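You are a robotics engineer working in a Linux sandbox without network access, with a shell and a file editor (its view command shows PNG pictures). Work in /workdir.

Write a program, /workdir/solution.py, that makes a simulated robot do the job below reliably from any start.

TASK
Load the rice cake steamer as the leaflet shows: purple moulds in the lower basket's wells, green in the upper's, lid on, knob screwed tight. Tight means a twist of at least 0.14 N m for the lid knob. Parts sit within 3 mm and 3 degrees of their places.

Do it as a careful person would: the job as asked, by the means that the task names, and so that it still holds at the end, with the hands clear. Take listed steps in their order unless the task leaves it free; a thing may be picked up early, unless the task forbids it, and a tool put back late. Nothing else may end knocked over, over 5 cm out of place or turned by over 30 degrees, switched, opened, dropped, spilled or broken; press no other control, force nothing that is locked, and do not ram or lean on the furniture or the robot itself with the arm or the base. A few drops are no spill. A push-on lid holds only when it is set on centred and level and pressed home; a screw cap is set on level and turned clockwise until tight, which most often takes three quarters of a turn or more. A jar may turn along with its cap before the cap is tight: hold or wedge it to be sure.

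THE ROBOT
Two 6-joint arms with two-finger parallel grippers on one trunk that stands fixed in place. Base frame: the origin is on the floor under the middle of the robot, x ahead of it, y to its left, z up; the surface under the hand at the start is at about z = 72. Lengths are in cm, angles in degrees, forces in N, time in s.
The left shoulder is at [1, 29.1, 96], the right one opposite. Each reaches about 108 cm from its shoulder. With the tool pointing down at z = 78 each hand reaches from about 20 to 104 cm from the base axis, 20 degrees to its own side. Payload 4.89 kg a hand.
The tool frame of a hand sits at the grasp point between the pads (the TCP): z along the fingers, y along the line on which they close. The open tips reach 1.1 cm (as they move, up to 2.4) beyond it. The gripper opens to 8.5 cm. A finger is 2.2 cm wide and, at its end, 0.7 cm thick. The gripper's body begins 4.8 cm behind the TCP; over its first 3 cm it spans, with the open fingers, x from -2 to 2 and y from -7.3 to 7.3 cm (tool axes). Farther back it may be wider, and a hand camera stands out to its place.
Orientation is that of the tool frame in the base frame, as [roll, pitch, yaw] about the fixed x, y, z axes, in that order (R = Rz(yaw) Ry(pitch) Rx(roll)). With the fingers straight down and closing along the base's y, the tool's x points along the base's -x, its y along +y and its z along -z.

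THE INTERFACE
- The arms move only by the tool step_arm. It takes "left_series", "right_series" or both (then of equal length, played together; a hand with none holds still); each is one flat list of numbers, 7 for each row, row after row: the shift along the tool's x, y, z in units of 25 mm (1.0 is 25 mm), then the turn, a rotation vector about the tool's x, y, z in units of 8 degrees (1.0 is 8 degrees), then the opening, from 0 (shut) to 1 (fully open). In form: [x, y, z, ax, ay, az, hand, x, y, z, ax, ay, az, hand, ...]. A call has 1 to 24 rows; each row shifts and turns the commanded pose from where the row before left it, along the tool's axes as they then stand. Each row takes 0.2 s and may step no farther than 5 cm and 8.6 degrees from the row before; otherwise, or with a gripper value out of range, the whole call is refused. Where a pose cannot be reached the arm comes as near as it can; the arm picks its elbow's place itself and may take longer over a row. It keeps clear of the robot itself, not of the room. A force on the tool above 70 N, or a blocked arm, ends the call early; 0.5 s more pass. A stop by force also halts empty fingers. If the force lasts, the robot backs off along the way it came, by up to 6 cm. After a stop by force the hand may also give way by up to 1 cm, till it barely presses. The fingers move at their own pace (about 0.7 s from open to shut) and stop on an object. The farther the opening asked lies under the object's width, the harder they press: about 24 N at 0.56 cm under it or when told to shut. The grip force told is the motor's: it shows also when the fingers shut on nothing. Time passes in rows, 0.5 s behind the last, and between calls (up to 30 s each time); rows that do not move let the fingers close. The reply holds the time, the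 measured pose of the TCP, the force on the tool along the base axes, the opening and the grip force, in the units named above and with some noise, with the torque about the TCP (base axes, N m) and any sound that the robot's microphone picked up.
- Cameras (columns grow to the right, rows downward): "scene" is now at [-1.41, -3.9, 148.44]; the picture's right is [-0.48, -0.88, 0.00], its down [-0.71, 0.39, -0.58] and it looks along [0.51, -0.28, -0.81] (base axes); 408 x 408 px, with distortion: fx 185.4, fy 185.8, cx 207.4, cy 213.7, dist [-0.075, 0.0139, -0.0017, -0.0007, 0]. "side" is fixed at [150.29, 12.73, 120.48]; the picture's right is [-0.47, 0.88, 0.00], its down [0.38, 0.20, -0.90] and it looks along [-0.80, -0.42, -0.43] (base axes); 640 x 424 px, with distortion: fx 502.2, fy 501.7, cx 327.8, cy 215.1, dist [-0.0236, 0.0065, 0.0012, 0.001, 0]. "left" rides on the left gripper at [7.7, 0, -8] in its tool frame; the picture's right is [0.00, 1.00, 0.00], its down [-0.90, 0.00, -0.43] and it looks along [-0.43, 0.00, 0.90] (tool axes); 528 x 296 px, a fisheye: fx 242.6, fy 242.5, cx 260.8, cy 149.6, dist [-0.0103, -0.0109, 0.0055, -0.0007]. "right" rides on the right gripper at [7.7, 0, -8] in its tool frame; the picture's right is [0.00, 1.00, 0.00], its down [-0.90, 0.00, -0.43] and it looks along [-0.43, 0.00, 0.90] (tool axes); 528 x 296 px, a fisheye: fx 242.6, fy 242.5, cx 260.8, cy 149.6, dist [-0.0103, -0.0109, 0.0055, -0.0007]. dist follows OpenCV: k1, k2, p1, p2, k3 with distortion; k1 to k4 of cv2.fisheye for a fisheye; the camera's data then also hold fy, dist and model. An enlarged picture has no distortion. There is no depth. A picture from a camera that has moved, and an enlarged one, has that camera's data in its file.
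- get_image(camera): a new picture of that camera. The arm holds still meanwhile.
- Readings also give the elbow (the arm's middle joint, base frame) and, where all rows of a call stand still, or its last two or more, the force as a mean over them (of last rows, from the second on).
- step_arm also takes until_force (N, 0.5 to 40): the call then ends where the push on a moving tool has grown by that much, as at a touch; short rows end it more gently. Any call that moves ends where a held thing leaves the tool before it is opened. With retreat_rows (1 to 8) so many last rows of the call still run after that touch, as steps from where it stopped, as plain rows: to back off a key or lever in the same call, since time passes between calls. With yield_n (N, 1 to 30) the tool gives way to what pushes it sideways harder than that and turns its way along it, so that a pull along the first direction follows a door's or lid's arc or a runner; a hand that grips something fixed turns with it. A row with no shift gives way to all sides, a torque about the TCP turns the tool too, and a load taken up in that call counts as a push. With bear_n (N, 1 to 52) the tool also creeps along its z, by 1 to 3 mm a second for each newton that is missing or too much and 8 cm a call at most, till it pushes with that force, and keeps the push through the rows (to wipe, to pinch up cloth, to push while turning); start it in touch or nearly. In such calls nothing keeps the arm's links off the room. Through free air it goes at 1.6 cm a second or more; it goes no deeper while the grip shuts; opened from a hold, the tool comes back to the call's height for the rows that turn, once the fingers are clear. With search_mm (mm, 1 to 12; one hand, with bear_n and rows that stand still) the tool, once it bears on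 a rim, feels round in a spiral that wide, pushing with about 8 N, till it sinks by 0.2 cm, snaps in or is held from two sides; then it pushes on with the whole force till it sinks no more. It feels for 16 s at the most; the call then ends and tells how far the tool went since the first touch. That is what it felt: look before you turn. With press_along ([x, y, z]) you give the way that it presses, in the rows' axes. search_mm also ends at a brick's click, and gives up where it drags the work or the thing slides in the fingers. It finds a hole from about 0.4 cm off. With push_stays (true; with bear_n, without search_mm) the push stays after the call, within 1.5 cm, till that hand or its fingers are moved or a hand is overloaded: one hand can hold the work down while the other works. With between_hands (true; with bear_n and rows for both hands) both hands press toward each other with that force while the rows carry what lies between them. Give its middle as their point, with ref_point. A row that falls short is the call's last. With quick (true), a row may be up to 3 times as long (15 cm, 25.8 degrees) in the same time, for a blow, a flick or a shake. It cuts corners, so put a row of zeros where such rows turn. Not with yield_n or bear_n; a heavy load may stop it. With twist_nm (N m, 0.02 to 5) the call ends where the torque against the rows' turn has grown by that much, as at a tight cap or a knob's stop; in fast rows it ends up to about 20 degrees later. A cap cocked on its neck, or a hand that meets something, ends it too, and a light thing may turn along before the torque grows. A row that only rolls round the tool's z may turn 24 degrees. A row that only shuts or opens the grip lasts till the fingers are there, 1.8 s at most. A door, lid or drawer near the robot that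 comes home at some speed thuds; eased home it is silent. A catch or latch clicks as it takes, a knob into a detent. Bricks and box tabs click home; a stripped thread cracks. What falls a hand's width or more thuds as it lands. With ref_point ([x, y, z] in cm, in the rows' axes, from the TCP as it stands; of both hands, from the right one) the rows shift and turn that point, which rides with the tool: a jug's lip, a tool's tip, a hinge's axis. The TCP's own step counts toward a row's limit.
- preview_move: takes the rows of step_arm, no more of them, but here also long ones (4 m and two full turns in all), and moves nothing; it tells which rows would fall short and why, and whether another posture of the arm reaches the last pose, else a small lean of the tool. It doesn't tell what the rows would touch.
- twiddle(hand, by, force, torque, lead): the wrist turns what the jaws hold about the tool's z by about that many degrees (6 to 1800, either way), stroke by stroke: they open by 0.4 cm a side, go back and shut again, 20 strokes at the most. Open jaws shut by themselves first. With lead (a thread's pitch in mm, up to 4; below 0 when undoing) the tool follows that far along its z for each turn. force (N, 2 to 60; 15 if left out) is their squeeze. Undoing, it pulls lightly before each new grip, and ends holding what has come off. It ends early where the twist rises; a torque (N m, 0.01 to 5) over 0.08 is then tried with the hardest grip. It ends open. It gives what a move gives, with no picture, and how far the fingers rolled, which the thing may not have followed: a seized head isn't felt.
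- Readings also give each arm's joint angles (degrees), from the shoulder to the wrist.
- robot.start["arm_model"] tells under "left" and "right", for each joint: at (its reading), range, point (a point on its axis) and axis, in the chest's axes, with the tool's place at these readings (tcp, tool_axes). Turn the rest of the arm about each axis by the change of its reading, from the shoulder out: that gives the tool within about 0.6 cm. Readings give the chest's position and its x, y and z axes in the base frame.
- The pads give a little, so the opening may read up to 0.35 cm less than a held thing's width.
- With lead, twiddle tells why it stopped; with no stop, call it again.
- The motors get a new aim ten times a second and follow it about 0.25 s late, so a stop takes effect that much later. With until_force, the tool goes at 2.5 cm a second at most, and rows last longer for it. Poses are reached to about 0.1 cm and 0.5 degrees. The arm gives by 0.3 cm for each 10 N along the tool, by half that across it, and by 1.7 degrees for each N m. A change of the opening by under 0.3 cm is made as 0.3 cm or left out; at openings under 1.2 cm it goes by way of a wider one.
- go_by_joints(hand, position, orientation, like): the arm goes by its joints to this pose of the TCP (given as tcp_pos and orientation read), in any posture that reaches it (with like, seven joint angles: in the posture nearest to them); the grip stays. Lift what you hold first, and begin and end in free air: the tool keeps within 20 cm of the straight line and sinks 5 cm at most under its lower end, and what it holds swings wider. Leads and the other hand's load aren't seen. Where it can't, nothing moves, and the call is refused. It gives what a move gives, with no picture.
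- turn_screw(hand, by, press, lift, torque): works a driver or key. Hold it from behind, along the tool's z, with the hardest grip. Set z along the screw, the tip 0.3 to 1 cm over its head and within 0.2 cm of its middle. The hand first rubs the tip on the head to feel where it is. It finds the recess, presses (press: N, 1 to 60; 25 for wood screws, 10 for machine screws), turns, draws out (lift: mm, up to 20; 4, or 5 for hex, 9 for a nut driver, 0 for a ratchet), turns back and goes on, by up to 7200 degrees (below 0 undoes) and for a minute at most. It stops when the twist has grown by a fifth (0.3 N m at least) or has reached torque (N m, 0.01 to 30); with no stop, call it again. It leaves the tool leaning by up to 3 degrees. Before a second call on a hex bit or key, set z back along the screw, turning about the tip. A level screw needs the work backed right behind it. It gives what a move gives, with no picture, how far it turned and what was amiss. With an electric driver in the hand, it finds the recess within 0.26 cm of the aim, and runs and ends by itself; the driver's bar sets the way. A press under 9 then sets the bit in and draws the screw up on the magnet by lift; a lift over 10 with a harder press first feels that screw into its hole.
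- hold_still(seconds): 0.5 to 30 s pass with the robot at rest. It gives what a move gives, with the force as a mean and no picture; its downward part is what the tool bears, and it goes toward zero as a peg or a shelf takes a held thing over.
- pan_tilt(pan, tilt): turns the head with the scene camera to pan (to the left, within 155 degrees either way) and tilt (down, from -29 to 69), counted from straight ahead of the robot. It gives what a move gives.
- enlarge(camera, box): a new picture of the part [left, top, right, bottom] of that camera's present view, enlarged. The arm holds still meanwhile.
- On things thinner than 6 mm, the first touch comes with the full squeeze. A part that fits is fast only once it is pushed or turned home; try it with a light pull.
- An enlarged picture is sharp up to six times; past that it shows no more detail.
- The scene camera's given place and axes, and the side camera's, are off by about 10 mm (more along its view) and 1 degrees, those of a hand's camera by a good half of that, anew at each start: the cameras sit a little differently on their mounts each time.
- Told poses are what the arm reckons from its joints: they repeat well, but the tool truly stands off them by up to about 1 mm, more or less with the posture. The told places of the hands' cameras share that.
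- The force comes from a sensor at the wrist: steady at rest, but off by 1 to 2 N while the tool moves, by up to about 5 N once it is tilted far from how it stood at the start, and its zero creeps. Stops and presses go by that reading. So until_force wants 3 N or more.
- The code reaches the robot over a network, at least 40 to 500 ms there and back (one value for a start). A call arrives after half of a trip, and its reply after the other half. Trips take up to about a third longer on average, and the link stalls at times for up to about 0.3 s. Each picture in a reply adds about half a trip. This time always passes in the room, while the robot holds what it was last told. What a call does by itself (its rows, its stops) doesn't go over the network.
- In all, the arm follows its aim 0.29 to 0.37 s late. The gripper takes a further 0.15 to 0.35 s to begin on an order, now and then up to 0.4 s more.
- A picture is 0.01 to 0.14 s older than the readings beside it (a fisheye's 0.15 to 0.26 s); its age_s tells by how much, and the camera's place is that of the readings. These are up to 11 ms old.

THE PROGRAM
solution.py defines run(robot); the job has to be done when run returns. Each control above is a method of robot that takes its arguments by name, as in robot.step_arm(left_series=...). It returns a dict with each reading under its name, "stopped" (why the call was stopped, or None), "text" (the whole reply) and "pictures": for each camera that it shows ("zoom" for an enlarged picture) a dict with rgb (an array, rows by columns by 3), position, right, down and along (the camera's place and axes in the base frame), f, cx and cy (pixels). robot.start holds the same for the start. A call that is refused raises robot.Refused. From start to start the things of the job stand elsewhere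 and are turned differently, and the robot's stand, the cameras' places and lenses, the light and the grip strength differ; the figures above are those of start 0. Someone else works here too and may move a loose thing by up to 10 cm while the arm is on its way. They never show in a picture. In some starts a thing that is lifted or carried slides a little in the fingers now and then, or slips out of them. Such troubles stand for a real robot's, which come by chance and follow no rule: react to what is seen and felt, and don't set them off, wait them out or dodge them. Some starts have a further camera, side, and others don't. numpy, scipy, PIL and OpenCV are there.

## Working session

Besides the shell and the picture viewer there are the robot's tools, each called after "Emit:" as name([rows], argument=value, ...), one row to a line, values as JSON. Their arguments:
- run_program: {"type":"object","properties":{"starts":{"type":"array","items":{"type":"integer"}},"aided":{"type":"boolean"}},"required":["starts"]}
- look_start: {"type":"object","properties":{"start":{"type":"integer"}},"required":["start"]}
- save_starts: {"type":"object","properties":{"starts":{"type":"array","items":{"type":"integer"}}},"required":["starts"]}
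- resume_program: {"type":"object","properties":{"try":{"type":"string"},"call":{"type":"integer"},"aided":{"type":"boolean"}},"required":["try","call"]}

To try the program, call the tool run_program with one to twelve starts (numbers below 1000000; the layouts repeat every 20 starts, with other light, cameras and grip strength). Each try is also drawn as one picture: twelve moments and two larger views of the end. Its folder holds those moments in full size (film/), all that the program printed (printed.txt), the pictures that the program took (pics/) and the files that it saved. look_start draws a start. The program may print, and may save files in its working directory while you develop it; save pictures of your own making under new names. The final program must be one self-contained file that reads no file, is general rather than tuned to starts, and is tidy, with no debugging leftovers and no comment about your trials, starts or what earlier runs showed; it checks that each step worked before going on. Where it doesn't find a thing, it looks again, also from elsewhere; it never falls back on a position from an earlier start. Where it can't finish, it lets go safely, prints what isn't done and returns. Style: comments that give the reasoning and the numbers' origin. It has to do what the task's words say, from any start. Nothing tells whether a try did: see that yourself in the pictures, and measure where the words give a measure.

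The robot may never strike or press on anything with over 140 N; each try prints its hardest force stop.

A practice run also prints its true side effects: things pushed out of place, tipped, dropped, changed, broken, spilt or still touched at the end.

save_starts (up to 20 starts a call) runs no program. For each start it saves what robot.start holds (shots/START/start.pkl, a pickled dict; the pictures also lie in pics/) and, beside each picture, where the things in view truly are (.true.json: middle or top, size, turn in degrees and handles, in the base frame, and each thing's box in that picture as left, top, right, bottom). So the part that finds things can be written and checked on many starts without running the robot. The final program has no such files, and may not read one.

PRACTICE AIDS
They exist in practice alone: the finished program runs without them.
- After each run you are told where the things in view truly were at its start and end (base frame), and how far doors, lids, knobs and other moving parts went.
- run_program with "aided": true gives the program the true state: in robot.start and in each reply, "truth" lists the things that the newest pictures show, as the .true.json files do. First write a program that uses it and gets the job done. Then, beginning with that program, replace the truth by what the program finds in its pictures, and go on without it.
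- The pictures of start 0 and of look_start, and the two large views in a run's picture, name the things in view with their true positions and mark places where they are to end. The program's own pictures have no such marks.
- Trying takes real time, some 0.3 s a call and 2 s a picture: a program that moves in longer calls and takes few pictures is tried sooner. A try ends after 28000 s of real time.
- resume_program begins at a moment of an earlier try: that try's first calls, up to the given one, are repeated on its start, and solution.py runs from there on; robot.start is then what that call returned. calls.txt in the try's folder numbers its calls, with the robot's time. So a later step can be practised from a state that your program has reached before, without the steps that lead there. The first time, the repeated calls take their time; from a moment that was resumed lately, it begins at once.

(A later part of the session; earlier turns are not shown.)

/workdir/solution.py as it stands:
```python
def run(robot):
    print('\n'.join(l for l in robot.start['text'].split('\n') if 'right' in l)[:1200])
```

```bash
cd /workdir; wc -l src/*.py; cat dev/build.sh; cat src/c_arm.py
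```

```text
   237 src/a_base.py
   517 src/b_vision.py
   314 src/c_arm.py
   370 src/d_scout.py
   271 src/e_handler.py
   254 src/f_job.py
    72 src/z_debug.py
  2035 total
#!/bin/bash
# build.sh [final]
cd /workdir/src
if [ "$1" = final ]; then cat [a-y]_*.py | grep -v '^ *_note(' > ../solution.py; else cat [a-z]_*.py > ../solution.py; fi
python3 -c "import ast;ast.parse(open('/workdir/solution.py').read())" && wc -l ../solution.py


# ---------------------------------------------------------------------------------------------
# The arm. Its measures come from robot.start["arm_model"].

ARM_BASE = np.array([6.0, -42.0, 96.0])     # on the first axis, at the shoulder's height
UPPER_ARM, FOREARM, SIDE_OFFSET, WRIST, HAND_LENGTH = 42.5, 39.2, 13.4, 10.0, 24.2
HUB = ARM_BASE + (55.0, 22.0, 0.0)          # the middle of its reach; detours bend toward it
FARTHEST = 108.0                            # from there, with the hand leaning outward
FULL_OPENING = 8.5
FINGERTIP = 2.4                             # the nearly shut fingers reach this far past the TCP


# The middles of the elbow and of the wrist's three joints, and the last joint's angle.
Posture = namedtuple('Posture', 'elbow knuckle heel wrist roll')


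def posture(tool):
    """How the arm stands with its tool at a pose; None if that is out of reach.

    The arm stays in the posture that it starts in: elbow up, wrist hanging. A few degrees are kept
    in hand: the last joint ends at 175, at an elbow bend of 159 the wrist meets the shoulder, and
    65 degrees out of the arm's plane the hand meets the wrist.
    """
    along = tool.R[:, 2]
    wrist = tool.p - HAND_LENGTH * along
    out = wrist - ARM_BASE
    if span(out) < SIDE_OFFSET + 2:
        return None
    swing = bearing(out) - np.degrees(np.arcsin(SIDE_OFFSET / span(out)))
    ahead, left = heading(swing), heading(swing + 90)
    link = np.cross(along, left)
    link /= np.linalg.norm(link)
    knuckle = wrist - WRIST * link - SIDE_OFFSET * left
    forward, up = (knuckle - ARM_BASE) @ ahead, knuckle[2] - ARM_BASE[2]
    cosine = (forward ** 2 + up ** 2 - UPPER_ARM ** 2 - FOREARM ** 2) / (2 * UPPER_ARM * FOREARM)
    bend = np.arccos(np.clip(cosine, -1, 1))
    roll = np.degrees(np.arctan2(np.cross(-link, tool.R[:, 0]) @ along, -link @ tool.R[:, 0]))
    if not 12 < np.degrees(bend) < 156 or abs(roll) > 171 or abs(along @ left) > 0.86:
        return None
    lift = np.arctan2(forward, up) - np.arctan2(FOREARM * np.sin(bend), UPPER_ARM + FOREARM * cosine)
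    elbow = ARM_BASE + UPPER_ARM * (np.sin(lift) * ahead + np.cos(lift) * UP)
    return Posture(elbow, knuckle, knuckle + SIDE_OFFSET * left, wrist, roll)


def balls(points, radius):
    return np.insert(np.reshape(points, (-1, 3)).astype(float), 3, radius, axis=1)


def hand_balls(opening):
    """Balls (x, y, z, radius) that fill the fingers, the gripper and the camera; tool frame."""
    y = opening / 2
    finger = np.vstack([
        balls(box_corners((-0.8, 0, 0.8), (y + 0.35,), (2.05, 1.45, 0.85)), 0.37),
        balls(box_corners((-0.55, 0.55), (y + 0.7,), (0.0, -0.9)), 0.72),
        balls(box_corners((-0.7, 0.7), (y + 1.3,), (-2.3,)), 1.2),
        balls(box_corners((-0.7, 0.7), (0.6 * y + 2.7,), (-4.3, -6.3)), 1.7)])
    body = [(0, 0, -9.0, 4.2), (0, 0, -11.5, 4.5), (0, 0, -14.0, 4.8), (0, 0, -19.0, 4.8)]
    camera = [(4.5, 0, -11.0, 2.8), (8.2, 0, -9.0, 3.0)]
    socket = balls(box_corners((-4.5,), (-1.2, 1.2), (-9.7, -11.7)), 2.1)   # opposite the camera
    return np.vstack([finger, finger * (1, -1, 1, 1), body, camera, socket])


def link_balls(arm):
    """Balls along the forearm and the wrist's housings, 1 cm too large; base frame."""
    return np.vstack([balls(np.linspace(arm.elbow, arm.knuckle, 11), 6.9),
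                      balls(np.linspace(arm.knuckle, arm.heel, 4), 6.2),
                      balls(np.linspace(1.2 * arm.heel - 0.2 * arm.wrist, arm.wrist, 4), 6.2)])


def between(start, goal, step, spin_axis=UP, long_way=False, count=1):
    """Poses from start (left out) to goal, at most `step` and 8 degrees apart.

    The turn is split into a spin about an axis of the tool frame and the least swing of that
    axis, so that a held part whose own axis it is stays level.
    """
    before, after = start.R @ spin_axis, goal.R @ spin_axis
    normal = np.cross(before, after)
    sine = np.linalg.norm(normal)
    swing = normal / max(sine, 1e-9) * np.degrees(np.arctan2(sine, before @ after))
    spin = turn_vector(start.R.T @ turn(-swing) @ goal.R) @ spin_axis
    if long_way:
        spin -= np.copysign(360.0, spin)
    count = int(np.ceil(max(np.linalg.norm(goal.p - start.p) / step,
                            np.hypot(spin, np.linalg.norm(swing)) / 8, count)))
    return [Pose(start.p + t * (goal.p - start.p), turn(t * swing) @ start.R @ turn(t * spin * spin_axis))
            for t in np.arange(1, count + 1) / count]


class Arm:
    """Moves one hand through poses of the base frame."""

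    def __init__(self, robot, side):
        self.robot, self.side, self.reading = robot, side, robot.start
        self.aim = self.pose            # rows are relative, so the commanded pose is tracked here
        self.opening = min(self.width, FULL_OPENING)

    def read(self, name):
        return np.array(self.reading[f'{self.side}_{name}'], float)

    @property
    def pose(self):
        axes = Rotation.from_euler('xyz', self.read('orientation'), degrees=True).as_matrix()
        return Pose(self.read('tcp_pos'), axes)

    @property
    def width(self):
        return float(self.read('gripper_width'))

    def play(self, poses, **options):
        """One row for each pose. Gives the reason if the robot stopped early, else None."""
        for first in range(0, len(poses), 24):
            rows = poses[first:first + 24]
            series = []
            for before, pose in zip([self.aim] + rows, rows):
                row = before.inverse() * pose
                series += [*(row.p / 2.5), *(turn_vector(row.R) / 8), self.opening / FULL_OPENING]
            options[self.side + '_series'] = [float(value) for value in series]
            try:
                self.reading = self.robot.step_arm(**options)
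            except self.robot.Refused as refusal:
                raise Trouble(f'a move was refused ({refusal})') from refusal
            self.aim = rows[-1]
            if self.reading['stopped']:
                break
        if self.reading['stopped'] or 'bear_n' in options:     # the robot has moved the aim itself
            self.aim = self.pose
        return self.reading['stopped']

    def move(self, poses, **options):
        """Play poses in free air, and come to rest so that a picture will be sharp."""
        stopped = self.play(poses + poses[-1:], **options)
        # The robot reaches its aim to 0.1 cm and 0.5 degrees. Following the readings only in
        # part averages that out of the tracked aim; a larger gap means that it fell short.
        pose = self.pose
        shift, rotation = pose.p - self.aim.p, turn_vector(pose.R @ self.aim.R.T)
        short = np.linalg.norm(shift) > 0.6 or np.linalg.norm(rotation) > 2.5
        self.aim = pose if short else self.aim.nudged(np.r_[0.5 * shift, 0.25 * rotation])
        return stopped or ('it fell short of its aim' if short else None)

    def straight(self, goal, step=2.0, **options):
        return self.move(between(self.aim, goal, step), **options)

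    def feel(self, goal, step=0.15, force=4.0):
        """Creep straight to a pose, till a touch. Gives how far before it the touch came."""
        back = self.aim.p - goal.p
        if not self.play(between(self.aim, goal, step), until_force=force):
            return None
        # The command stays on the rows' line, as far along as the tool got.
        back /= np.linalg.norm(back)
        left = (self.pose.p - goal.p) @ back
        self.aim = goal.raised(left, back)
        return left

    def roll(self, angle, step, **options):
        """Turn the hand about its own axis; with the fingers down, that is clockwise."""
        angles = np.linspace(0, angle, round(angle / step) + 1)[1:]
        return self.play([self.aim * upright((0, 0, 0), a) for a in angles], **options)

    def grip(self, opening):
        """Set the fingers and wait for them. Gives the width that they end at."""
        self.opening = min(opening, FULL_OPENING)
        self.play([self.aim])
        return self.width


# ---------------------------------------------------------------------------------------------
# What stands where, and the ways between

def climb(track, spare, height_cost):
    """The cheapest heights along a track of poses, by a shortest-path search; None if blocked."""
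    start, goal = track[0], track[-1]
    heights = np.arange(min(start.p[2], goal.p[2]), max(start.p[2], goal.p[2]) + 20, 1.4)

    def pose_at(i, k):
        return track[i].raised(heights[k] - track[i].p[2])

    first = (0, np.abs(heights - start.p[2]).argmin())
    last = (len(track) - 1, np.abs(heights - goal.p[2]).argmin())
    queue, before = [(0.0, first, first, True)], {}
    while queue:
        cost, node, parent, checked = heapq.heappop(queue)
        if node in before:
            continue
        if not checked:
            a, b = pose_at(*parent), goal if node == last else pose_at(*node)
            gaps = [spare(Pose((a.p + b.p) / 2, b.R)), spare(b)]
            if None not in gaps:        # 2 cm of room are wanted, as the arm cuts corners
                heapq.heappush(queue, (cost + 3 * max(2.0 - min(gaps), 0), node, parent, True))
            continue
        before[node] = parent
        if node == last:
            way = [goal]
            while (node := before[node]) != first:
                way.insert(0, pose_at(*node))
            return way
        for di, dk in product((0, 1), range(-2, 3)):
            i, k = node[0] + di, node[1] + dk
            if i < len(track) and 0 <= k < len(heights) and (i, k) not in before:
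                step_cost = 1 + 0.03 * dk ** 2 + height_cost * k
                heapq.heappush(queue, (cost + step_cost, (i, k), node, False))
    return None


def grope(start, goal, spare, axis):
    """For tight corners: grow ways from both ends toward random poses till two of them meet."""
    chance, line = np.random.default_rng(0), between(start, goal, 5.0, axis)
    from_start, from_goal = [[start]], [[goal]]

    def extend(ways, target):
        way = min(ways, key=lambda way: np.linalg.norm(way[-1].p - target.p)
                  + 20 * np.linalg.norm(way[-1].R - target.R))
        for pose in between(way[-1], target, 1.0, axis):
            if spare(pose) is None:
                return None
            way = way + [pose]
            ways.append(way)
        return way

    for spread in np.linspace(0.3, 1.0, 600):
        target = line[chance.integers(len(line))].raised(10 * spread)
        target = target.nudged(spread * chance.normal(0, (10, 10, 6, 25, 25, 40)))
        first, second = extend(from_start, target), extend(from_goal, target)
        if first and second:
            return first[1:] + second[-2::-1]
    raise Trouble('there is no free way for the arm')


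class Room:
    def __init__(self):
        self.table = TABLE_GUESS
        self.leaflet = None
        self.loose = []         # parts on the table
        self.stack = []         # the pot and what has been built on it, moulds included
        self.ground = None      # an outline round the parts' first places: surely table

    def note(self, part):
        """Enter a sighting. Of two that overlap the better one holds, unless the part has moved."""
        for other in list(self.loose):
            gap = span(other.middle - part.middle)
            if gap < 0.8 * (RADIUS[other.kind] + RADIUS[part.kind]):
                moved = other.kind == part.kind and gap > 1.5
                if other.weight >= part.weight and not moved:
                    return
                self.loose.remove(other)
        self.loose.append(part)

    def stands(self, part):
        """Is it upright on the table?"""
        return not part.askew and abs(part.pose.p[2] - self.table) < 0.1

    def solids(self, skip=()):
        parts = [part for part in self.loose + self.stack if part not in skip]
        return np.vstack([part.solids() for part in parts] + [np.zeros((0, 6))])

    def clearance(self, shape, solids):
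        """The least gap between some balls and the solids, the leaflet and the wall behind it."""
        points, radii = shape[:, :3], shape[:, 3]
        distance = span(points[:, None, :2] - solids[:, :2])
        sideways = np.maximum(solids[:, 2] - distance, distance - solids[:, 3])
        upward = np.maximum(solids[:, 4] - points[:, 2:], points[:, 2:] - solids[:, 5])
        gaps = np.hypot(np.maximum(sideways, 0), np.maximum(upward, 0)).min(axis=1, initial=99.0)
        if self.leaflet is not None:
            x, y, z = self.leaflet.inverse()(points).T
            lean = np.arctan2(LEAFLET_SETBACK, LEAFLET_HEIGHT)
            # The leaflet is a wedge. A knob may roll right up to it, so little is kept in hand.
            wedge = np.max([np.abs(x) - LEAFLET_WIDTH / 2, z - LEAFLET_HEIGHT,
                            y * np.cos(lean) + z * np.sin(lean)], axis=0) - 0.3
            gaps = np.min([gaps, wedge, y + LEAFLET_DEPTH + 2.0], axis=0)
        # The table's height is known so well that a third of the usual gap will do.
        return min((gaps - radii).min(), 3 * (points[:, 2] - radii - self.table).min())

    def free_spots(self, radius, margin):
        """Places on the table where a disc of this radius keeps a margin from everything."""
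        low, high = self.ground.min(axis=0), self.ground.max(axis=0)
        solids = self.solids()
        for x, y in product(np.arange(low[0], high[0], 1.5), np.arange(low[1], high[1], 1.5)):
            spot = np.array([x, y, self.table])
            if (cv2.pointPolygonTest(self.ground, (x, y), True) > 0.6 * radius
                    and (span(solids[:, :2] - spot[:2]) - solids[:, 3]).min() > radius + margin
                    and self.leaflet.inverse()(spot)[1] > radius + margin):
                yield spot

    def room_for(self, tool, hand, solids):
        """The clearance of the whole arm with a hand of these balls; -1 if it is out of reach."""
        joints = posture(tool)
        if joints is None:
            return -1.0
        shape = np.column_stack([tool(hand[:, :3]), hand[:, 3]])
        return self.clearance(np.vstack([shape, link_balls(joints)]), solids)

    def route(self, start, goal, hand, load=None):
        """Poses of a free way from start to goal. With a load (a pose in the tool frame), the way
        keeps it level and low, so that it has not far to fall."""
        solids, step = self.solids(), 3.0 if load else 3.5
        axis = load.R[:, 2] if load and (start * load).tilt < 10 else UP
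        ends = [(end.p, self.room_for(end, hand, solids) - 0.15) for end in (start, goal)]

        def spare(pose):
            """The clearance, or None if it is too small. Only near the ends may it be under 0.7."""
            gap = self.room_for(pose, hand, solids)
            least = min(0.7, *(there + 0.1 * np.linalg.norm(pose.p - end) for end, there in ends))
            return gap if gap > max(least, -0.9) else None

        for detour, long_way in product((0, 1), (False, True)):
            track = [start] + between(start, goal, step / (1 + detour), axis, long_way)
            bulge = detour * (HUB - (start.p + goal.p) / 2) / 2
            shares = np.sin(np.linspace(0, np.pi, len(track)))
            track = [pose.raised(share, bulge * (1, 1, 0)) for pose, share in zip(track, shares)]
            if span(np.diff([pose.p for pose in track], axis=0)).max() < 3.55:
                way = climb(track, spare, 0.1 if load else 0.0)
                if way:
                    return way
        return grope(start, goal, spare, axis)
```

```bash
cd /workdir; cat src/d_scout.py
```

```text
# ---------------------------------------------------------------------------------------------
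# Looking

WIDE = [113, 0, 409, 296]       # the largest square of the hand camera's picture: 80 degrees
SWEEPS = (0, 9, -7)             # sideways offsets of the lines from which the table is searched
LOOKING_LEANS = (0, 15, -15, 30, -30, -45)
SURVEY_HEIGHT = 108.0           # the hand passes 7 cm over the leaflet, the tallest thing here


class Scout:
    """Moves the hand camera about and keeps the model of the room up to date."""

    def __init__(self, robot):
        self.robot = robot
        self.arm = Arm(robot, 'right')
        self.room = Room()
        self.mount = Pose()         # the camera's errors of place and of colour
        self.gains = None
        self.held = None            # the part in the hand; its pose is then in the tool frame
        self.held_width = 0.0
        self.lost = []              # parts that fell or were not met, at their last known poses
        self.dropped = False        # has anything fallen since the wells were last checked?
        self.lens = robot.start['pictures']['right']
        self.lens_pose = self.arm.pose.inverse() * camera_pose(self.lens)

    def hand(self):
        """Balls for the hand and what it holds."""
        if self.held is None:
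            return hand_balls(self.arm.opening)
        return np.vstack([hand_balls(self.held_width), balls(self.held.points, 0.3)])

    def check(self, stopped=None):
        """After a move: is the part still in the hand, and did the arm get there?"""
        if self.held and abs(self.arm.width - self.held_width) > 0.3:
            fallen = Part(self.held.kind, self.arm.pose * self.held.pose)
            if self.arm.width < max(self.held_width - 1.5, 0.2):
                self.lost.append(fallen)
                self.held, self.dropped = None, True
                raise Trouble(f'the {fallen} slipped from the fingers')
            self.held_width = self.arm.width
            raise Trouble(f'the {fallen} has shifted in the fingers')
        if stopped:
            raise Trouble(f'the arm stopped ({stopped})')

    def travel(self, goal):
        way = self.room.route(self.arm.aim, goal, self.hand(), self.held and self.held.pose)
        self.check(self.arm.move(way))

    def turning_cost(self, tool):
        """In half turns. The last joint has ends, so it may have to go the long way round."""
        now, then = posture(self.arm.aim), posture(tool)
        roll = abs(then.roll - now.roll) if now and then else 0.0
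        return max(np.linalg.norm(turn_vector(tool.R @ self.arm.aim.R.T)), roll) / 180

    def look(self, points=None):
        """A picture: the widest, or one enlarged round some points."""
        box = WIDE
        if points is not None:
            q = (self.arm.pose * self.lens_pose).inverse()(points)
            # In the fisheye, the distance from the middle grows with the angle.
            uv = q[:, :2] * (self.lens['f'] * np.arctan2(span(q), q[:, 2]) / span(q))[:, None]
            uv += (self.lens['cx'], self.lens['cy'])
            size = int(np.clip(np.ptp(uv, axis=0).max() + 30, 100, 296))
            corner = np.clip((uv.min(axis=0) + uv.max(axis=0) - size) / 2,
                             0, np.array(self.lens['rgb'].shape[1::-1]) - size)
            box = [int(v) for v in (*corner, *(corner + size))]
        picture = self.robot.enlarge(camera='right', box=box)['pictures']['zoom']
        if self.gains is None:
            self.gains = white_balance(picture['rgb'])
        return View(picture, self.arm.pose, self.arm.width, self.mount, self.gains)

    def point_camera(self, point, distance, slant=0.0, earlier=()):
        """Aim the camera at a point from a slant off plumb, and from where no earlier view was."""
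        hand, solids = self.hand(), self.room.solids()
        choices = []
        for yaw, lean in product(range(0, 360, 30), (0,) if self.held else LOOKING_LEANS):
            # A held part is kept upright.
            axes = turn(yaw * UP) @ self.held.pose.R.T if self.held else hand_axes(yaw, lean)
            # The line of sight runs 15 degrees off the tool's axis, well before the fingers.
            for aside in (0, 7, -7):
                sight = axes @ (-0.27 * distance, aside, distance)
                tool = Pose(point - sight - axes @ CAMERA_PLACE, axes)
                cost = self.turning_cost(tool) + abs(aside) / 5 + abs(lean) / 40
                cost += abs(angle_between(sight, -UP) - max(slant, 15)) / 12
                line = balls(np.linspace(point - 0.2 * sight, point - sight, 9), 1.5)
                cost += 5 * (self.room.clearance(line, solids) < 0)
                for view in earlier:
                    apart = angle_between(sight, point - view.camera.p)
                    cost += max(3 - apart / max(slant / 2, 8), 0)
                choices.append((cost, tool))
        for _, tool in sorted(choices, key=lambda choice: choice[0]):
            if self.room.room_for(tool, hand, solids) > 2.0:
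                return self.travel(tool)
        raise Trouble('there is no place to look from')

    def look_at(self, point, distance, slant=0.0, earlier=(), size=None):
        """A picture of a point, enlarged to `size` all round it if that is given."""
        self.point_camera(point, distance, slant, earlier)
        return self.look(size and point + size * heading(np.arange(0, 360, 45)))

    # -- getting to know the place --------------------------------------------------------------

    def update_room(self, view):
        """Strike out loose parts where a view shows bare table, and enter the ones it shows."""
        room = self.room
        for part in list(room.loose):
            # Only its top is sure to show in its own colour, and only from well above.
            top = part.pose(0.8 * HEIGHT[part.kind] * UP)
            if room.stands(part) and angle_between(view.camera.p - top, UP) < 50:
                shown = view.sample('is thing', square_grid(0.5 * RADIUS[part.kind], 0.3) + top)
                if np.isfinite(shown).mean() > 0.8 and np.nanmean(shown) < 0.4:
                    room.loose.remove(part)
        for part in room.stack:
            view.hide(part.points)
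        for part in detect(view, room.table):
            if self.plausible(part):
                room.note(part)

    def plausible(self, part):
        """Not a print on the leaflet, a second pot, or a handle taken for the knob."""
        room = self.room
        if room.leaflet is not None:
            x, y, _ = room.leaflet.inverse()(part.pose.p)
            if y < -LEAFLET_DEPTH or (y < 0 and abs(x) < LEAFLET_WIDTH / 2):
                return False
        pans = [other for other in room.loose + room.stack if other.kind in PANS]
        handles = [pan.pose((x, 0, 0)) for pan in pans for x in (-9.4, 9.4)]
        if part.kind == 'knob' and any(span(handle - part.pose.p) < 2.6 for handle in handles):
            return False
        return not any(part.kind == 'pot' or span(other.pose.p - part.pose.p) < PAN_RADIUS
                       for other in room.stack)

    def nearest(self, kind, point):
        parts = [part for part in self.room.loose if part.kind == kind]
        return min(parts, key=lambda part: span(part.pose.p - point), default=None)

    def park_left_arm(self):
        """The right arm reaches everything, so the left one only makes room."""
        left = Arm(self.robot, 'left')
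        high = left.aim.raised(max(SURVEY_HEIGHT - left.aim.p[2], 0))
        aside = Pose((45, 32, high.p[2]), high.R)
        self.check(left.move(between(left.aim, high, 4.5) + between(high, aside, 4.5)))

    def sweep(self, offset):
        """Pictures along the right arm's side of the table, from near to far."""
        self.arm.opening = FULL_OPENING
        for x in (38, 54, 70, 84):
            self.travel(Pose((x, -28 + offset, SURVEY_HEIGHT), hand_axes(0)))
            yield self.look()

    def calibrate(self, basket):
        """Measure the camera's mount and the table's height on a basket's steam holes.

        Turning about the plumb line shows the mount's sideways error; leaning shows the rest.
        """
        toward = bearing(basket.pose.p - ARM_BASE) - 15
        for _ in range(3):
            sightings = []
            for yaw, lean in ((0, 0), (90, 0), (150, -25), (30, 15), (-70, -25), (-150, 0)):
                axes = hand_axes(toward + yaw, lean)
                hand, solids = self.hand(), self.room.solids()
                tools = (Pose(basket.pose.p - axes @ (CAMERA_PLACE + (-0.3 * d, 0, d)), axes)
                         for d in (22, 27, 33))
                tool = next((t for t in tools if self.room.room_for(t, hand, solids) > 2.0), None)
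                if tool is None:
                    continue
                self.travel(tool)
                view = self.look()
                self.update_room(view)
                basket = self.nearest('basket', basket.pose.p) or basket
                pose, holes, pixels = fit_holes(view, basket.pose, LOOSE)
                if len(holes) > 60:
                    sightings.append((view, holes, pixels))
                    seen = pose
            if len(sightings) >= 4:
                mount, pose, misfit = fit_mount(sightings, seen)
                if misfit < 0.12:       # else the basket was moved meanwhile
                    self.mount, self.room.table = mount, pose.p[2]
                    return [view for view, _, _ in sightings]
            toward += 25
        raise Trouble('the hand camera could not be calibrated')

    def survey(self):
        """Find the pot, the leaflet and the loose parts, and calibrate the camera."""
        self.room = room = Room()
        views = []
        for offset in SWEEPS:       # further sweeps only if something is not found
            for view in self.sweep(offset):
                views.append(view)
                self.update_room(view)
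            pot = max((part for part in room.loose if part.kind == 'pot'),
                      key=lambda part: part.weight, default=None)
            room.leaflet = pot and find_leaflet(views[-4:], pot.pose)
            if room.leaflet and self.nearest('basket', HUB):
                break
        else:
            raise Trouble('the pot, a basket or the leaflet was not found')
        views += self.calibrate(self.nearest('basket', HUB))
        room.loose = []
        for view in views:
            view.remount(self.mount)
            self.update_room(view)
        room.leaflet = find_leaflet(views, Pose(np.r_[pot.pose.p[:2], room.table])) or room.leaflet
        room.stack = [self.nearest('pot', pot.pose.p) or pot]
        room.loose = [part for part in room.loose if part.kind != 'pot']
        footprints = np.vstack([part.points[:, :2] for part in room.loose + room.stack])
        room.ground = cv2.convexHull(np.float32(footprints))[:, 0]

    # -- the stack ------------------------------------------------------------------------------

    def top(self):
        """The topmost of pot, baskets and lid."""
        return [part for part in self.room.stack if part.kind in LARGE][-1]

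    def refit(self, view, part):
        """A part's pose in a view, from a guess that is close; None if it is not there."""
        if part.kind == 'basket':
            pose, holes, _ = fit_holes(view, part.pose)
            return pose if len(holes) >= 30 else None
        reach = 1.5 if part.kind in LARGE else 0.7
        pose, support = fit_edges([view], part.kind, part.pose, ON_LEVEL, reach)
        if support < 0.55:
            return None
        if part.kind == 'pot':
            yaw = handle_yaw([view], pose)
            if yaw is None:
                return None
            # Of the handle line's two senses, the one whose odd well (+y) faces the leaflet.
            behind = self.room.leaflet.p - pose.p
            pose = upright(pose.p, yaw + 180 * (heading(yaw + 90) @ behind < 0))
        return pose

    def shift_stack(self, pose):
        """The top part is seen at this pose; what lies under and in it has moved along."""
        top = self.top().pose
        change = upright(pose.p, pose.yaw) * upright(top.p, top.yaw).inverse()
        for part in self.room.stack:
            part.pose = change * part.pose

    def locate_stack(self, earlier=()):
        """Look at the stack from above; if it has been moved, from higher up and other sides."""
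        top, views = self.top(), list(earlier)
        rim = EDGES[top.kind][0].height * UP
        for distance in (22, 22, 32, 32, 26):
            view = self.look_at(top.pose(rim), distance, earlier=views[-2:])
            pose = self.refit(view, top)
            if pose and distance < 30:
                self.shift_stack(pose)
                return view
            views.append(view)
            discs = [place for place, _ in find_discs(view, top.pose(rim)[2])
                     if span(place - top.pose.p) < 13]
            if discs:
                place = min(discs, key=lambda place: span(place - top.pose.p))
                self.shift_stack(Pose(np.r_[place[:2], top.pose.p[2]], top.pose.R))
        raise Trouble('the pot was not found again')

    def cover_seat(self):
        """Where the next basket or the lid belongs.

        It leans up to 1 mm toward the pot's axis, within the play of a seat, so that the small
        errors of the storeys do not add up.
        """
        top, pot = self.top(), self.room.stack[0]
        pull = np.clip((pot.pose.p - top.pose.p) / 2, -0.08, 0.08) * (1, 1, 0)
        yaw = top.pose.yaw + np.clip(wrap(pot.pose.yaw - top.pose.yaw) / 2, -1, 1)
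        return upright(top.pose.p + pull + (HEIGHT[top.kind] - NESTING) * UP, yaw)

    # -- parts that are not where they were -----------------------------------------------------

    def strays(self, view, kind):
        """Patches of a part's colour that no known part explains, as (middle, outline)."""
        room, top = self.room, self.top()
        for part in room.loose + room.stack:
            if FAMILY[part.kind] == FAMILY[kind]:
                for piece in pieces(part.kind):
                    view.hide(part.pose(piece), 0.3)
        wedge = [(x, y, z) for x in (-LEAFLET_WIDTH / 2, LEAFLET_WIDTH / 2)
                 for y, z in ((0, 0), (-LEAFLET_DEPTH, 0), (-LEAFLET_SETBACK, LEAFLET_HEIGHT))]
        view.hide(room.leaflet(wedge), 1.0)
        if kind == 'knob' and top.kind == 'lid':
            view.clear_lid(top)
        found = []
        for outline in find_patches(view, kind, view.camera.p[2] - room.table - 5):
            # It is on the table, unless the line of sight goes into the top of the stack first.
            pixel = (outline.min(axis=0) + outline.max(axis=0)) / 2
            floor, level = top.pose.raised(HEIGHT[top.kind] - NESTING), 0.7 * HEIGHT[kind]
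            if span(view.trace_back(pixel, floor, NESTING)) > PAN_RADIUS:
                floor = Pose(room.table * UP)
            elif kind in COLOURS:
                floor = top.pose.raised(FLOOR)
                if span(view.trace_back(pixel, floor, level)) > PAN_RADIUS - 1:
                    continue        # a mirror image in the basket's wall
            middle = floor(view.trace_back(pixel, floor, level)) - 0.2 * HEIGHT[kind] * UP
            # Farther out it is something beside the table. Only small parts roll far.
            outside = -cv2.pointPolygonTest(room.ground, tuple(map(float, middle[:2])), True)
            if (outside < (3 if kind in LARGE else 15) and span(middle - ARM_BASE) < FARTHEST
                    and fits_size(view, outline, kind, middle)):
                found.append((middle, outline))
        return found

    def nearest_stray(self, view, kind, point, within):
        found = [stray for stray in self.strays(view, kind) if span(stray[0] - point) < within]
        return min(found, key=lambda stray: span(stray[0] - point), default=(None, None))

    def lying_on_stack(self, view, lost):
        """The pose of a basket or lid that has fallen flat onto the stack, else None."""
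        seat = self.cover_seat().raised(NESTING / 2)       # between seated and lying on the rim
        if lost.kind not in LARGE or span(lost.pose.p - seat.p) > PAN_RADIUS:
            return None
        if lost.kind == 'basket':
            guess = upright(np.r_[lost.pose.p[:2], seat.p[2]], lost.pose.yaw)
            pose, holes, _ = fit_holes(view, guess, LOOSE)
            found = len(holes) > 60
        else:
            # The basket's rim is a circle of steel too, so many short fits beat one long one.
            fits = [fit_edges([view], 'lid', seat * Pose(offset), ANY_HEIGHT, 0.6)
                    for offset in square_grid(6.0, 1.0).reshape(-1, 3)]
            pose, support = max(fits, key=lambda fit: fit[1])
            _note('  on stack', pose.p - seat.p, support)
            found = support > 0.6 and (span(pose.p - seat.p) > 1 or not self.refit(view, self.top()))
        return pose if found and abs(pose.p[2] - seat.p[2]) < 1.5 else None

    def track_down(self, lost):
        """Look for a part round its last known place, and measure it however it lies."""
        room, kind, views = self.room, lost.kind, []
        self.arm.opening = FULL_OPENING
        for distance in (32, 36, 42):
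            views.append(self.look_at(np.r_[lost.middle[:2], room.table + 5], distance, 0, views))
            pose = self.lying_on_stack(views[-1], lost)
            if pose:
                room.loose.append(Part(kind, pose, 9.0))
                return
            middle, _ = self.nearest_stray(views[-1], kind, lost.middle, 0.8 * distance)
            if middle is not None:
                break
        else:
            return
        sightings, views = [], []
        large = kind in LARGE
        while len(sightings) < 3 + large and len(views) < 5 + large:
            view = self.look_at(middle, 36 if large else 22, 28, views, None if large else 5.0)
            views.append(view)
            _, outline = self.nearest_stray(view, kind, middle, 3 + RADIUS[kind])
            if outline is not None:
                sightings.append((view, outline))
        pose = len(sightings) >= 2 and fit_stray(sightings, kind, middle, room.table)
        if pose:
            # Outlines give a small part's tilt to 10 degrees, and it cannot rest at under 45.
            if pose.tilt < (4 if large else 20) and abs(pose.p[2] - room.table) < 0.5:
                pose = upright(np.r_[Part(kind, pose).middle[:2], room.table], pose.yaw)
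            room.loose.append(Part(kind, pose, 9.0))
            room.loose[-1].tried = lost.tried

    def find(self, kind):
        """A loose part of this kind: one that has fallen if there is any, else the farthest."""
        views = (view for offset in SWEEPS for view in self.sweep(offset))
        while True:
            while self.lost:
                self.track_down(self.lost.pop())
            parts = [part for part in self.room.loose if part.kind == kind]
            if parts:
                return max(parts, key=lambda part: (not self.room.stands(part),
                                                    span(part.pose.p - ARM_BASE)))
            view = next(views, None)
            if view is None:
                raise Trouble(f'no {name(kind)} was found')
            self.lost += [Part(kind, Pose(middle)) for middle, _ in self.strays(view, kind)[:2]]
```

```bash
cd /workdir; cat src/e_handler.py
```

```text
# ---------------------------------------------------------------------------------------------
# Taking and setting down

# opening before the grip, opening asked for the grip, width when held, opening to let go
Jaws = namedtuple('Jaws', 'open shut held release')
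MOULD_JAWS = Jaws(5.0, 3.2, 3.8, 4.6)       # 0.6 cm under its width is a firm grip, about 24 N
JAWS = {'basket': Jaws(2.6, 0.0, 0.4, 2.0), 'lid': Jaws(2.0, 0.0, 0.58, 2.0),
        'knob': Jaws(4.6, 0.0, 3.23, 4.4), 'purple': MOULD_JAWS, 'green': MOULD_JAWS}
MOST_LEAN = 55      # beyond that the gripper's body meets the table before the fingers do


def grips(part, floor):
    """Ways to hold a part, as (cost, tool pose in the part's frame)."""
    if part.kind == 'basket':
        # Pinch the wall 0.5 cm under the rim, clear of the handles, with the camera on either side.
        for angle, side in product(range(0, 360, 10), (90, -90)):
            if 35 < angle % 180 < 145:
                place = (PAN_RADIUS - PAN_WALL / 2) * heading(angle) + (HEIGHT['basket'] - 0.5) * UP
                yield 0.0, Pose(place, hand_axes(angle + side))
    elif part.kind == 'lid':
        # Only the stud can be gripped: the fingers' lowest corner goes down to 2 mm over its root.
        # The lid may lie beyond the reach of a plumb hand.
        for lean, yaw in product(range(0, -MOST_LEAN, -4), range(0, 360, 10)):
            axes = hand_axes(yaw, lean)
            corner = axes @ (1.1 * np.sign(lean), 0, FINGERTIP)
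            yield -lean / 6, Pose((DOME_TOP + 0.2) * UP - corner, axes)
    else:
        # Pads 1.25 cm down a mould's side hold its rim well and clear the wells' rings. On the
        # knob they cover the head and stay above the shank. A lean gets the hand round the stack,
        # close to the arm's base, and at a part that has fallen over. If that lies hard against
        # something, it may have to be taken by its ends.
        widest, depth = (2.0, 1.65) if part.kind == 'knob' else (2.8, 1.15)
        axis, points = part.pose.R[:, 2], part.points
        for lean, yaw in product(range(-54, MOST_LEAN, 6), range(0, 360, 10)):
            axes = hand_axes(yaw, lean)
            _, across, along = axes.T
            tool = Pose(part.pose(widest * UP) - depth * along, axes)
            extent = (points - tool.p) @ across
            tool = tool.raised((extent.min() + extent.max()) / 2, across)
            tips = tool(box_corners((-1.1, 1.1), (0,), (FINGERTIP,)))
            lift = max(floor + 0.25 - tips[:, 2].min(), 0)
            cost = angle_between(along, -axis) / 6 + 12 * lift + 25 * min(abs(across @ axis), 0.4)
            yield cost, part.pose.inverse() * tool.raised(lift)


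def approach(part):
    """From where a part is approached: the direction, and the distance of the last look.

    From there the camera sees it past the fingers and nearly plumb.
    """
    return 5.0 if part.kind == 'lid' else 8.0, part.pose.R[:, 2] if part.kind in LARGE else UP


class Handler(Scout):
    """Picks parts up and sets them down."""

    def choose_grip(self, part, seat=None):
        """The grip with most room and least lean, or None. With a seat, it has to suit that too."""
        room, top = self.room, self.top()
        hand, solids = hand_balls(JAWS[part.kind].open), room.solids(skip=[part])
        inside = span(part.middle - top.pose.p) < PAN_RADIUS
        floor = top.pose.p[2] + FLOOR + WELL_DEPTH if inside else room.table
        best, best_score = None, -np.inf
        for cost, grip in sorted(grips(part, floor), key=lambda choice: choice[0]):
            if 1.5 - cost < best_score:
                break
            tool = part.pose * grip
            tools = [tool, tool.raised(*approach(part))]
            if seat:
                tools += [seat * grip, (seat * grip).raised(4.0)]
            gap = min(room.room_for(pose, hand, solids) for pose in tools)
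            score = min(gap, 1.5) - cost - 0.3 * self.turning_cost(tool)
            score -= sum(1 for axes in part.tried if axes[:, 0] @ tool.R[:, 0] > 0.8)
            if gap > 0.2 and score > best_score:
                best, best_score = grip, score
        return best

    def give_up_on(self, part, reason):
        """The part is not as it was thought to be: it has to be looked for anew."""
        self.room.loose.remove(part)
        self.lost.append(part)
        raise Trouble(reason)

    def close_in(self, part, seat):
        """Hover over a part and measure it from there. Gives a grip that has room."""
        room = self.room
        self.arm.opening = JAWS[part.kind].open
        for _ in range(3):
            grip = self.choose_grip(part, seat)
            if grip is None:
                self.give_up_on(part, f'there is no room to grip the {part}')
            hover = (part.pose * grip).raised(*approach(part))
            self.travel(hover)
            if not room.stands(part):
                return grip     # it has fallen, and has only just been measured
            view = self.look(part.pose(hull(part.kind) * (1 if part.kind in LARGE else (3, 3, 1))))
            pose = self.refit(view, part)
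            if pose is None:
                self.give_up_on(part, f'the {part} is not where it was')
            part.pose, part.weight = pose, 9.0
            self.update_room(view)
            change = hover.inverse() * (pose * grip).raised(*approach(part))
            if (np.linalg.norm(change.p) < 2.0 and np.linalg.norm(turn_vector(change.R)) < 10
                    and room.room_for(pose * grip, self.hand(), room.solids(skip=[part])) > 0.1):
                return grip
        raise Trouble(f'things keep moving round the {part}')

    def pick(self, part, seat=None):
        arm, jaws = self.arm, JAWS[part.kind]
        grip = self.close_in(part, seat)
        tool, (height, way) = part.pose * grip, approach(part)
        part.tried.append(tool.R)
        self.check(arm.straight(tool.raised(height - 3.0, way)))
        if part.kind == 'lid' and part.pose.tilt < 30:      # a steeper one would skid
            # The stud is short: find the dome by touch, then give the pads 2 mm to close over it.
            touch = arm.feel(tool.raised(-1.2, way), 0.2)
            if touch is None or touch > 1.8:
                self.give_up_on(part, 'the lid was not felt where it was seen')
            arm.play([arm.aim.raised(0.2, way)] * 2)
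        else:
            touch = arm.feel(tool, 0.5, 6.0)
            if touch is not None and touch > 0.3:
                self.give_up_on(part, f'the fingers met something above the {part}')
            self.check(arm.move([arm.aim]))
        # A fallen part may be caught off its widest place.
        fallen = part.kind not in LARGE and part.askew
        if abs(arm.grip(0.0 if fallen else jaws.shut) - jaws.held) > (1.2 if fallen else 0.25):
            self.give_up_on(part, f'the fingers missed the {part}')
        self.room.loose.remove(part)
        # Closing fingers draw a round part into their middle.
        in_hand = arm.pose.inverse() * part.pose
        in_hand.p[1] = grip.inverse().p[1]
        self.held, self.held_width = Part(part.kind, in_hand), arm.width
        # A large part that has fallen against the stack would lift it by a handle.
        away = (part.middle - self.top().pose.p) * (1, 1, 0)
        if part.kind in LARGE and PAN_RADIUS < span(away) < PAN_RADIUS + HANDLE_END + 1:
            aside = arm.aim.raised(0.7).raised(2.5, away / span(away))
            if posture(aside):
                self.check(arm.straight(aside, 1.0))
        self.check(self.back_off(4.5, 1.5))

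    def measure_held(self):
        """Correct the held part's pose in the hand, where it may have slid."""
        held = self.held
        view = self.look(self.arm.pose(held.points))
        guess = view.tool * held.pose
        if held.kind == 'basket':
            pose, holes, _ = fit_holes(view, guess, LOOSE)
            seen = len(holes) >= 30
        else:
            # Between the pads it can slide along them and swing about the line where they hold
            # it. One camera tells these apart poorly on a small part, so for those a plain slide
            # downward is believed unless the freer fit is clearly better.
            x, y, z = view.tool.R.T
            lever = np.cross(y, guess.p - guess(HEIGHT[held.kind] * UP)) * np.radians(1)
            freedom = np.array([np.r_[0.3 * x, 0, 0, 0], np.r_[0.05 * y, 0, 0, 0],
                                np.r_[0.3 * z, 0, 0, 0], 2.0 * np.r_[lever, y]])
            pose, support = fit_edges([view], held.kind, guess, freedom, 0.6)
            if held.kind not in LARGE:
                slid = fit_edges([view], held.kind, guess, DOWNWARD, 0.6)
                if slid[1] > 0.7 * support:
                    pose, support = slid
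            seen = support > 0.4
        if seen:
            held.pose = view.tool.inverse() * pose
        return seen

    def back_off(self, height, step=2.0):
        """Straight up, as far as the arm reaches."""
        arm = self.arm
        rise = next((dz for dz in np.arange(height, 0, -0.5) if posture(arm.aim.raised(dz))), 0.0)
        return arm.straight(arm.aim.raised(rise), step)

    def let_go(self, clear):
        """Open the fingers and lift them clear."""
        kind, self.held = self.held.kind, None
        self.arm.grip(JAWS[kind].release)
        self.back_off(clear)

    def spin_for(self, seat, hover, failed=()):
        """The seat of a round part, turned for the hand's room and unlike the seats that failed."""
        hand, solids = hand_balls(JAWS[self.held.kind].release), self.room.solids()
        grip = self.held.pose.inverse()

        def score(pose):
            tool = pose * grip
            gap = min(self.room.room_for(tool.raised(dz), hand, solids) for dz in (0, hover))
            again = sum(abs(wrap(pose.yaw - other.yaw)) < 45 for other in failed)
            return min(gap, 1.0) - 0.2 * self.turning_cost(tool) - 9 * (gap < 0) - 0.5 * again

        return max((upright(seat.p, yaw) for yaw in range(0, 360, 10)), key=score)

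    def lower(self, tool, gap, beyond=0.6):
        """Lower the held part to a tool pose, gently over the last `gap` and a little beyond.

        Gives how far above that pose it was felt to land; None if it never did.
        """
        arm = self.arm
        self.check(arm.straight(tool.raised(arm.aim.p[2] - tool.p[2])))
        touch = None
        if arm.aim.p[2] > tool.p[2] + gap + 1.0:
            touch = arm.feel(tool.raised(gap + 0.7), 0.5, 6.0)
        if touch is None:
            touch = arm.feel(tool.raised(-beyond))
        self.check()
        return None if touch is None else arm.pose.p[2] - tool.p[2]

    def seats(self, seat, gap):
        """Lower the held part into a seat that it enters `gap` above home. True if it sits."""
        height = self.lower(seat * self.held.pose.inverse(), gap)
        # On a rim or a well's ring it would stop 0.5 cm higher or more.
        return height is not None and height < 0.3

    def resting_poses(self, spots):
        """Tool poses that bring the held part onto these spots, as upright as the hand can."""
        held, room = self.held, self.room
        hand, solids = hand_balls(JAWS[held.kind].release), room.solids()
        axis = held.pose.R[:, 2]
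        wanted = np.degrees(np.arctan2(-axis[0], -axis[2]))
        leans = dict.fromkeys(np.clip(wanted, -most, most) for most in (MOST_LEAN, 45, 35, 20))

        def resting(axes, spot):
            points = held.points @ axes.T
            tool = Pose(spot - np.r_[(axes @ held.middle)[:2], points[:, 2].min()], axes)
            # Fingers that reach past a tipped part come down first; it then drops a little.
            tips = tool(box_corners((-1.2, 1.2), (0,), (FINGERTIP,)))
            return tool.raised(max(room.table + 0.3 - tips[:, 2].min(), 0))

        for lean, spot in product(leans, spots):
            tools = [resting(hand_axes(yaw, lean), spot) for yaw in range(0, 360, 20)]
            for tool in sorted(tools, key=self.turning_cost):
                if all(room.room_for(tool.raised(dz), hand, solids) > 0.3 for dz in (0, 4)):
                    yield tool
                    break

    def set_down(self, near, reach=(45, 85)):
        """Put the held part on a free spot of the table, at a distance from the arm's base."""
        held, room = self.held, self.room
        margin = 2.0 if held.kind in LARGE else 4.5     # a small part needs room for the fingers
        spots = sorted(room.free_spots(RADIUS[held.kind], margin), key=lambda spot: (
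            not reach[0] < span(spot - ARM_BASE) < reach[1], span(spot - near)))
        for tool in islice(self.resting_poses(spots[:120:4]), 3):
            self.travel(tool.raised(4.0))
            height = self.lower(tool, 1.0)
            if height is None or height < 1.5:          # more than any slide in the fingers
                self.lost.append(Part(held.kind, self.arm.pose * held.pose))
                return self.let_go(6.0)
            self.check(self.back_off(4.0))
        raise Trouble(f'there is no place to set the {held} down')

    def find_upright(self, kind):
        """A part that is ready to be picked up. One that has fallen is first stood on the table,
        unless it is a basket or the lid that lies nearly level."""
        for _ in range(4):
            part = self.find(kind)
            if self.room.stands(part) or (kind in LARGE and part.pose.tilt < 5):
                return part
            self.pick(part)
            self.set_down(part.middle)
        raise Trouble(f'the {name(kind)} could not be stood up')

    def clear_hand(self):
        """After trouble: put down what is held, or open the fingers, and lift the hand."""
        if self.held:
            self.check(self.back_off(5.0))
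            self.set_down(self.arm.aim.p)
        else:
            self.arm.grip(max(self.arm.width + 1.2, 2.0))
            self.back_off(8.0)
```

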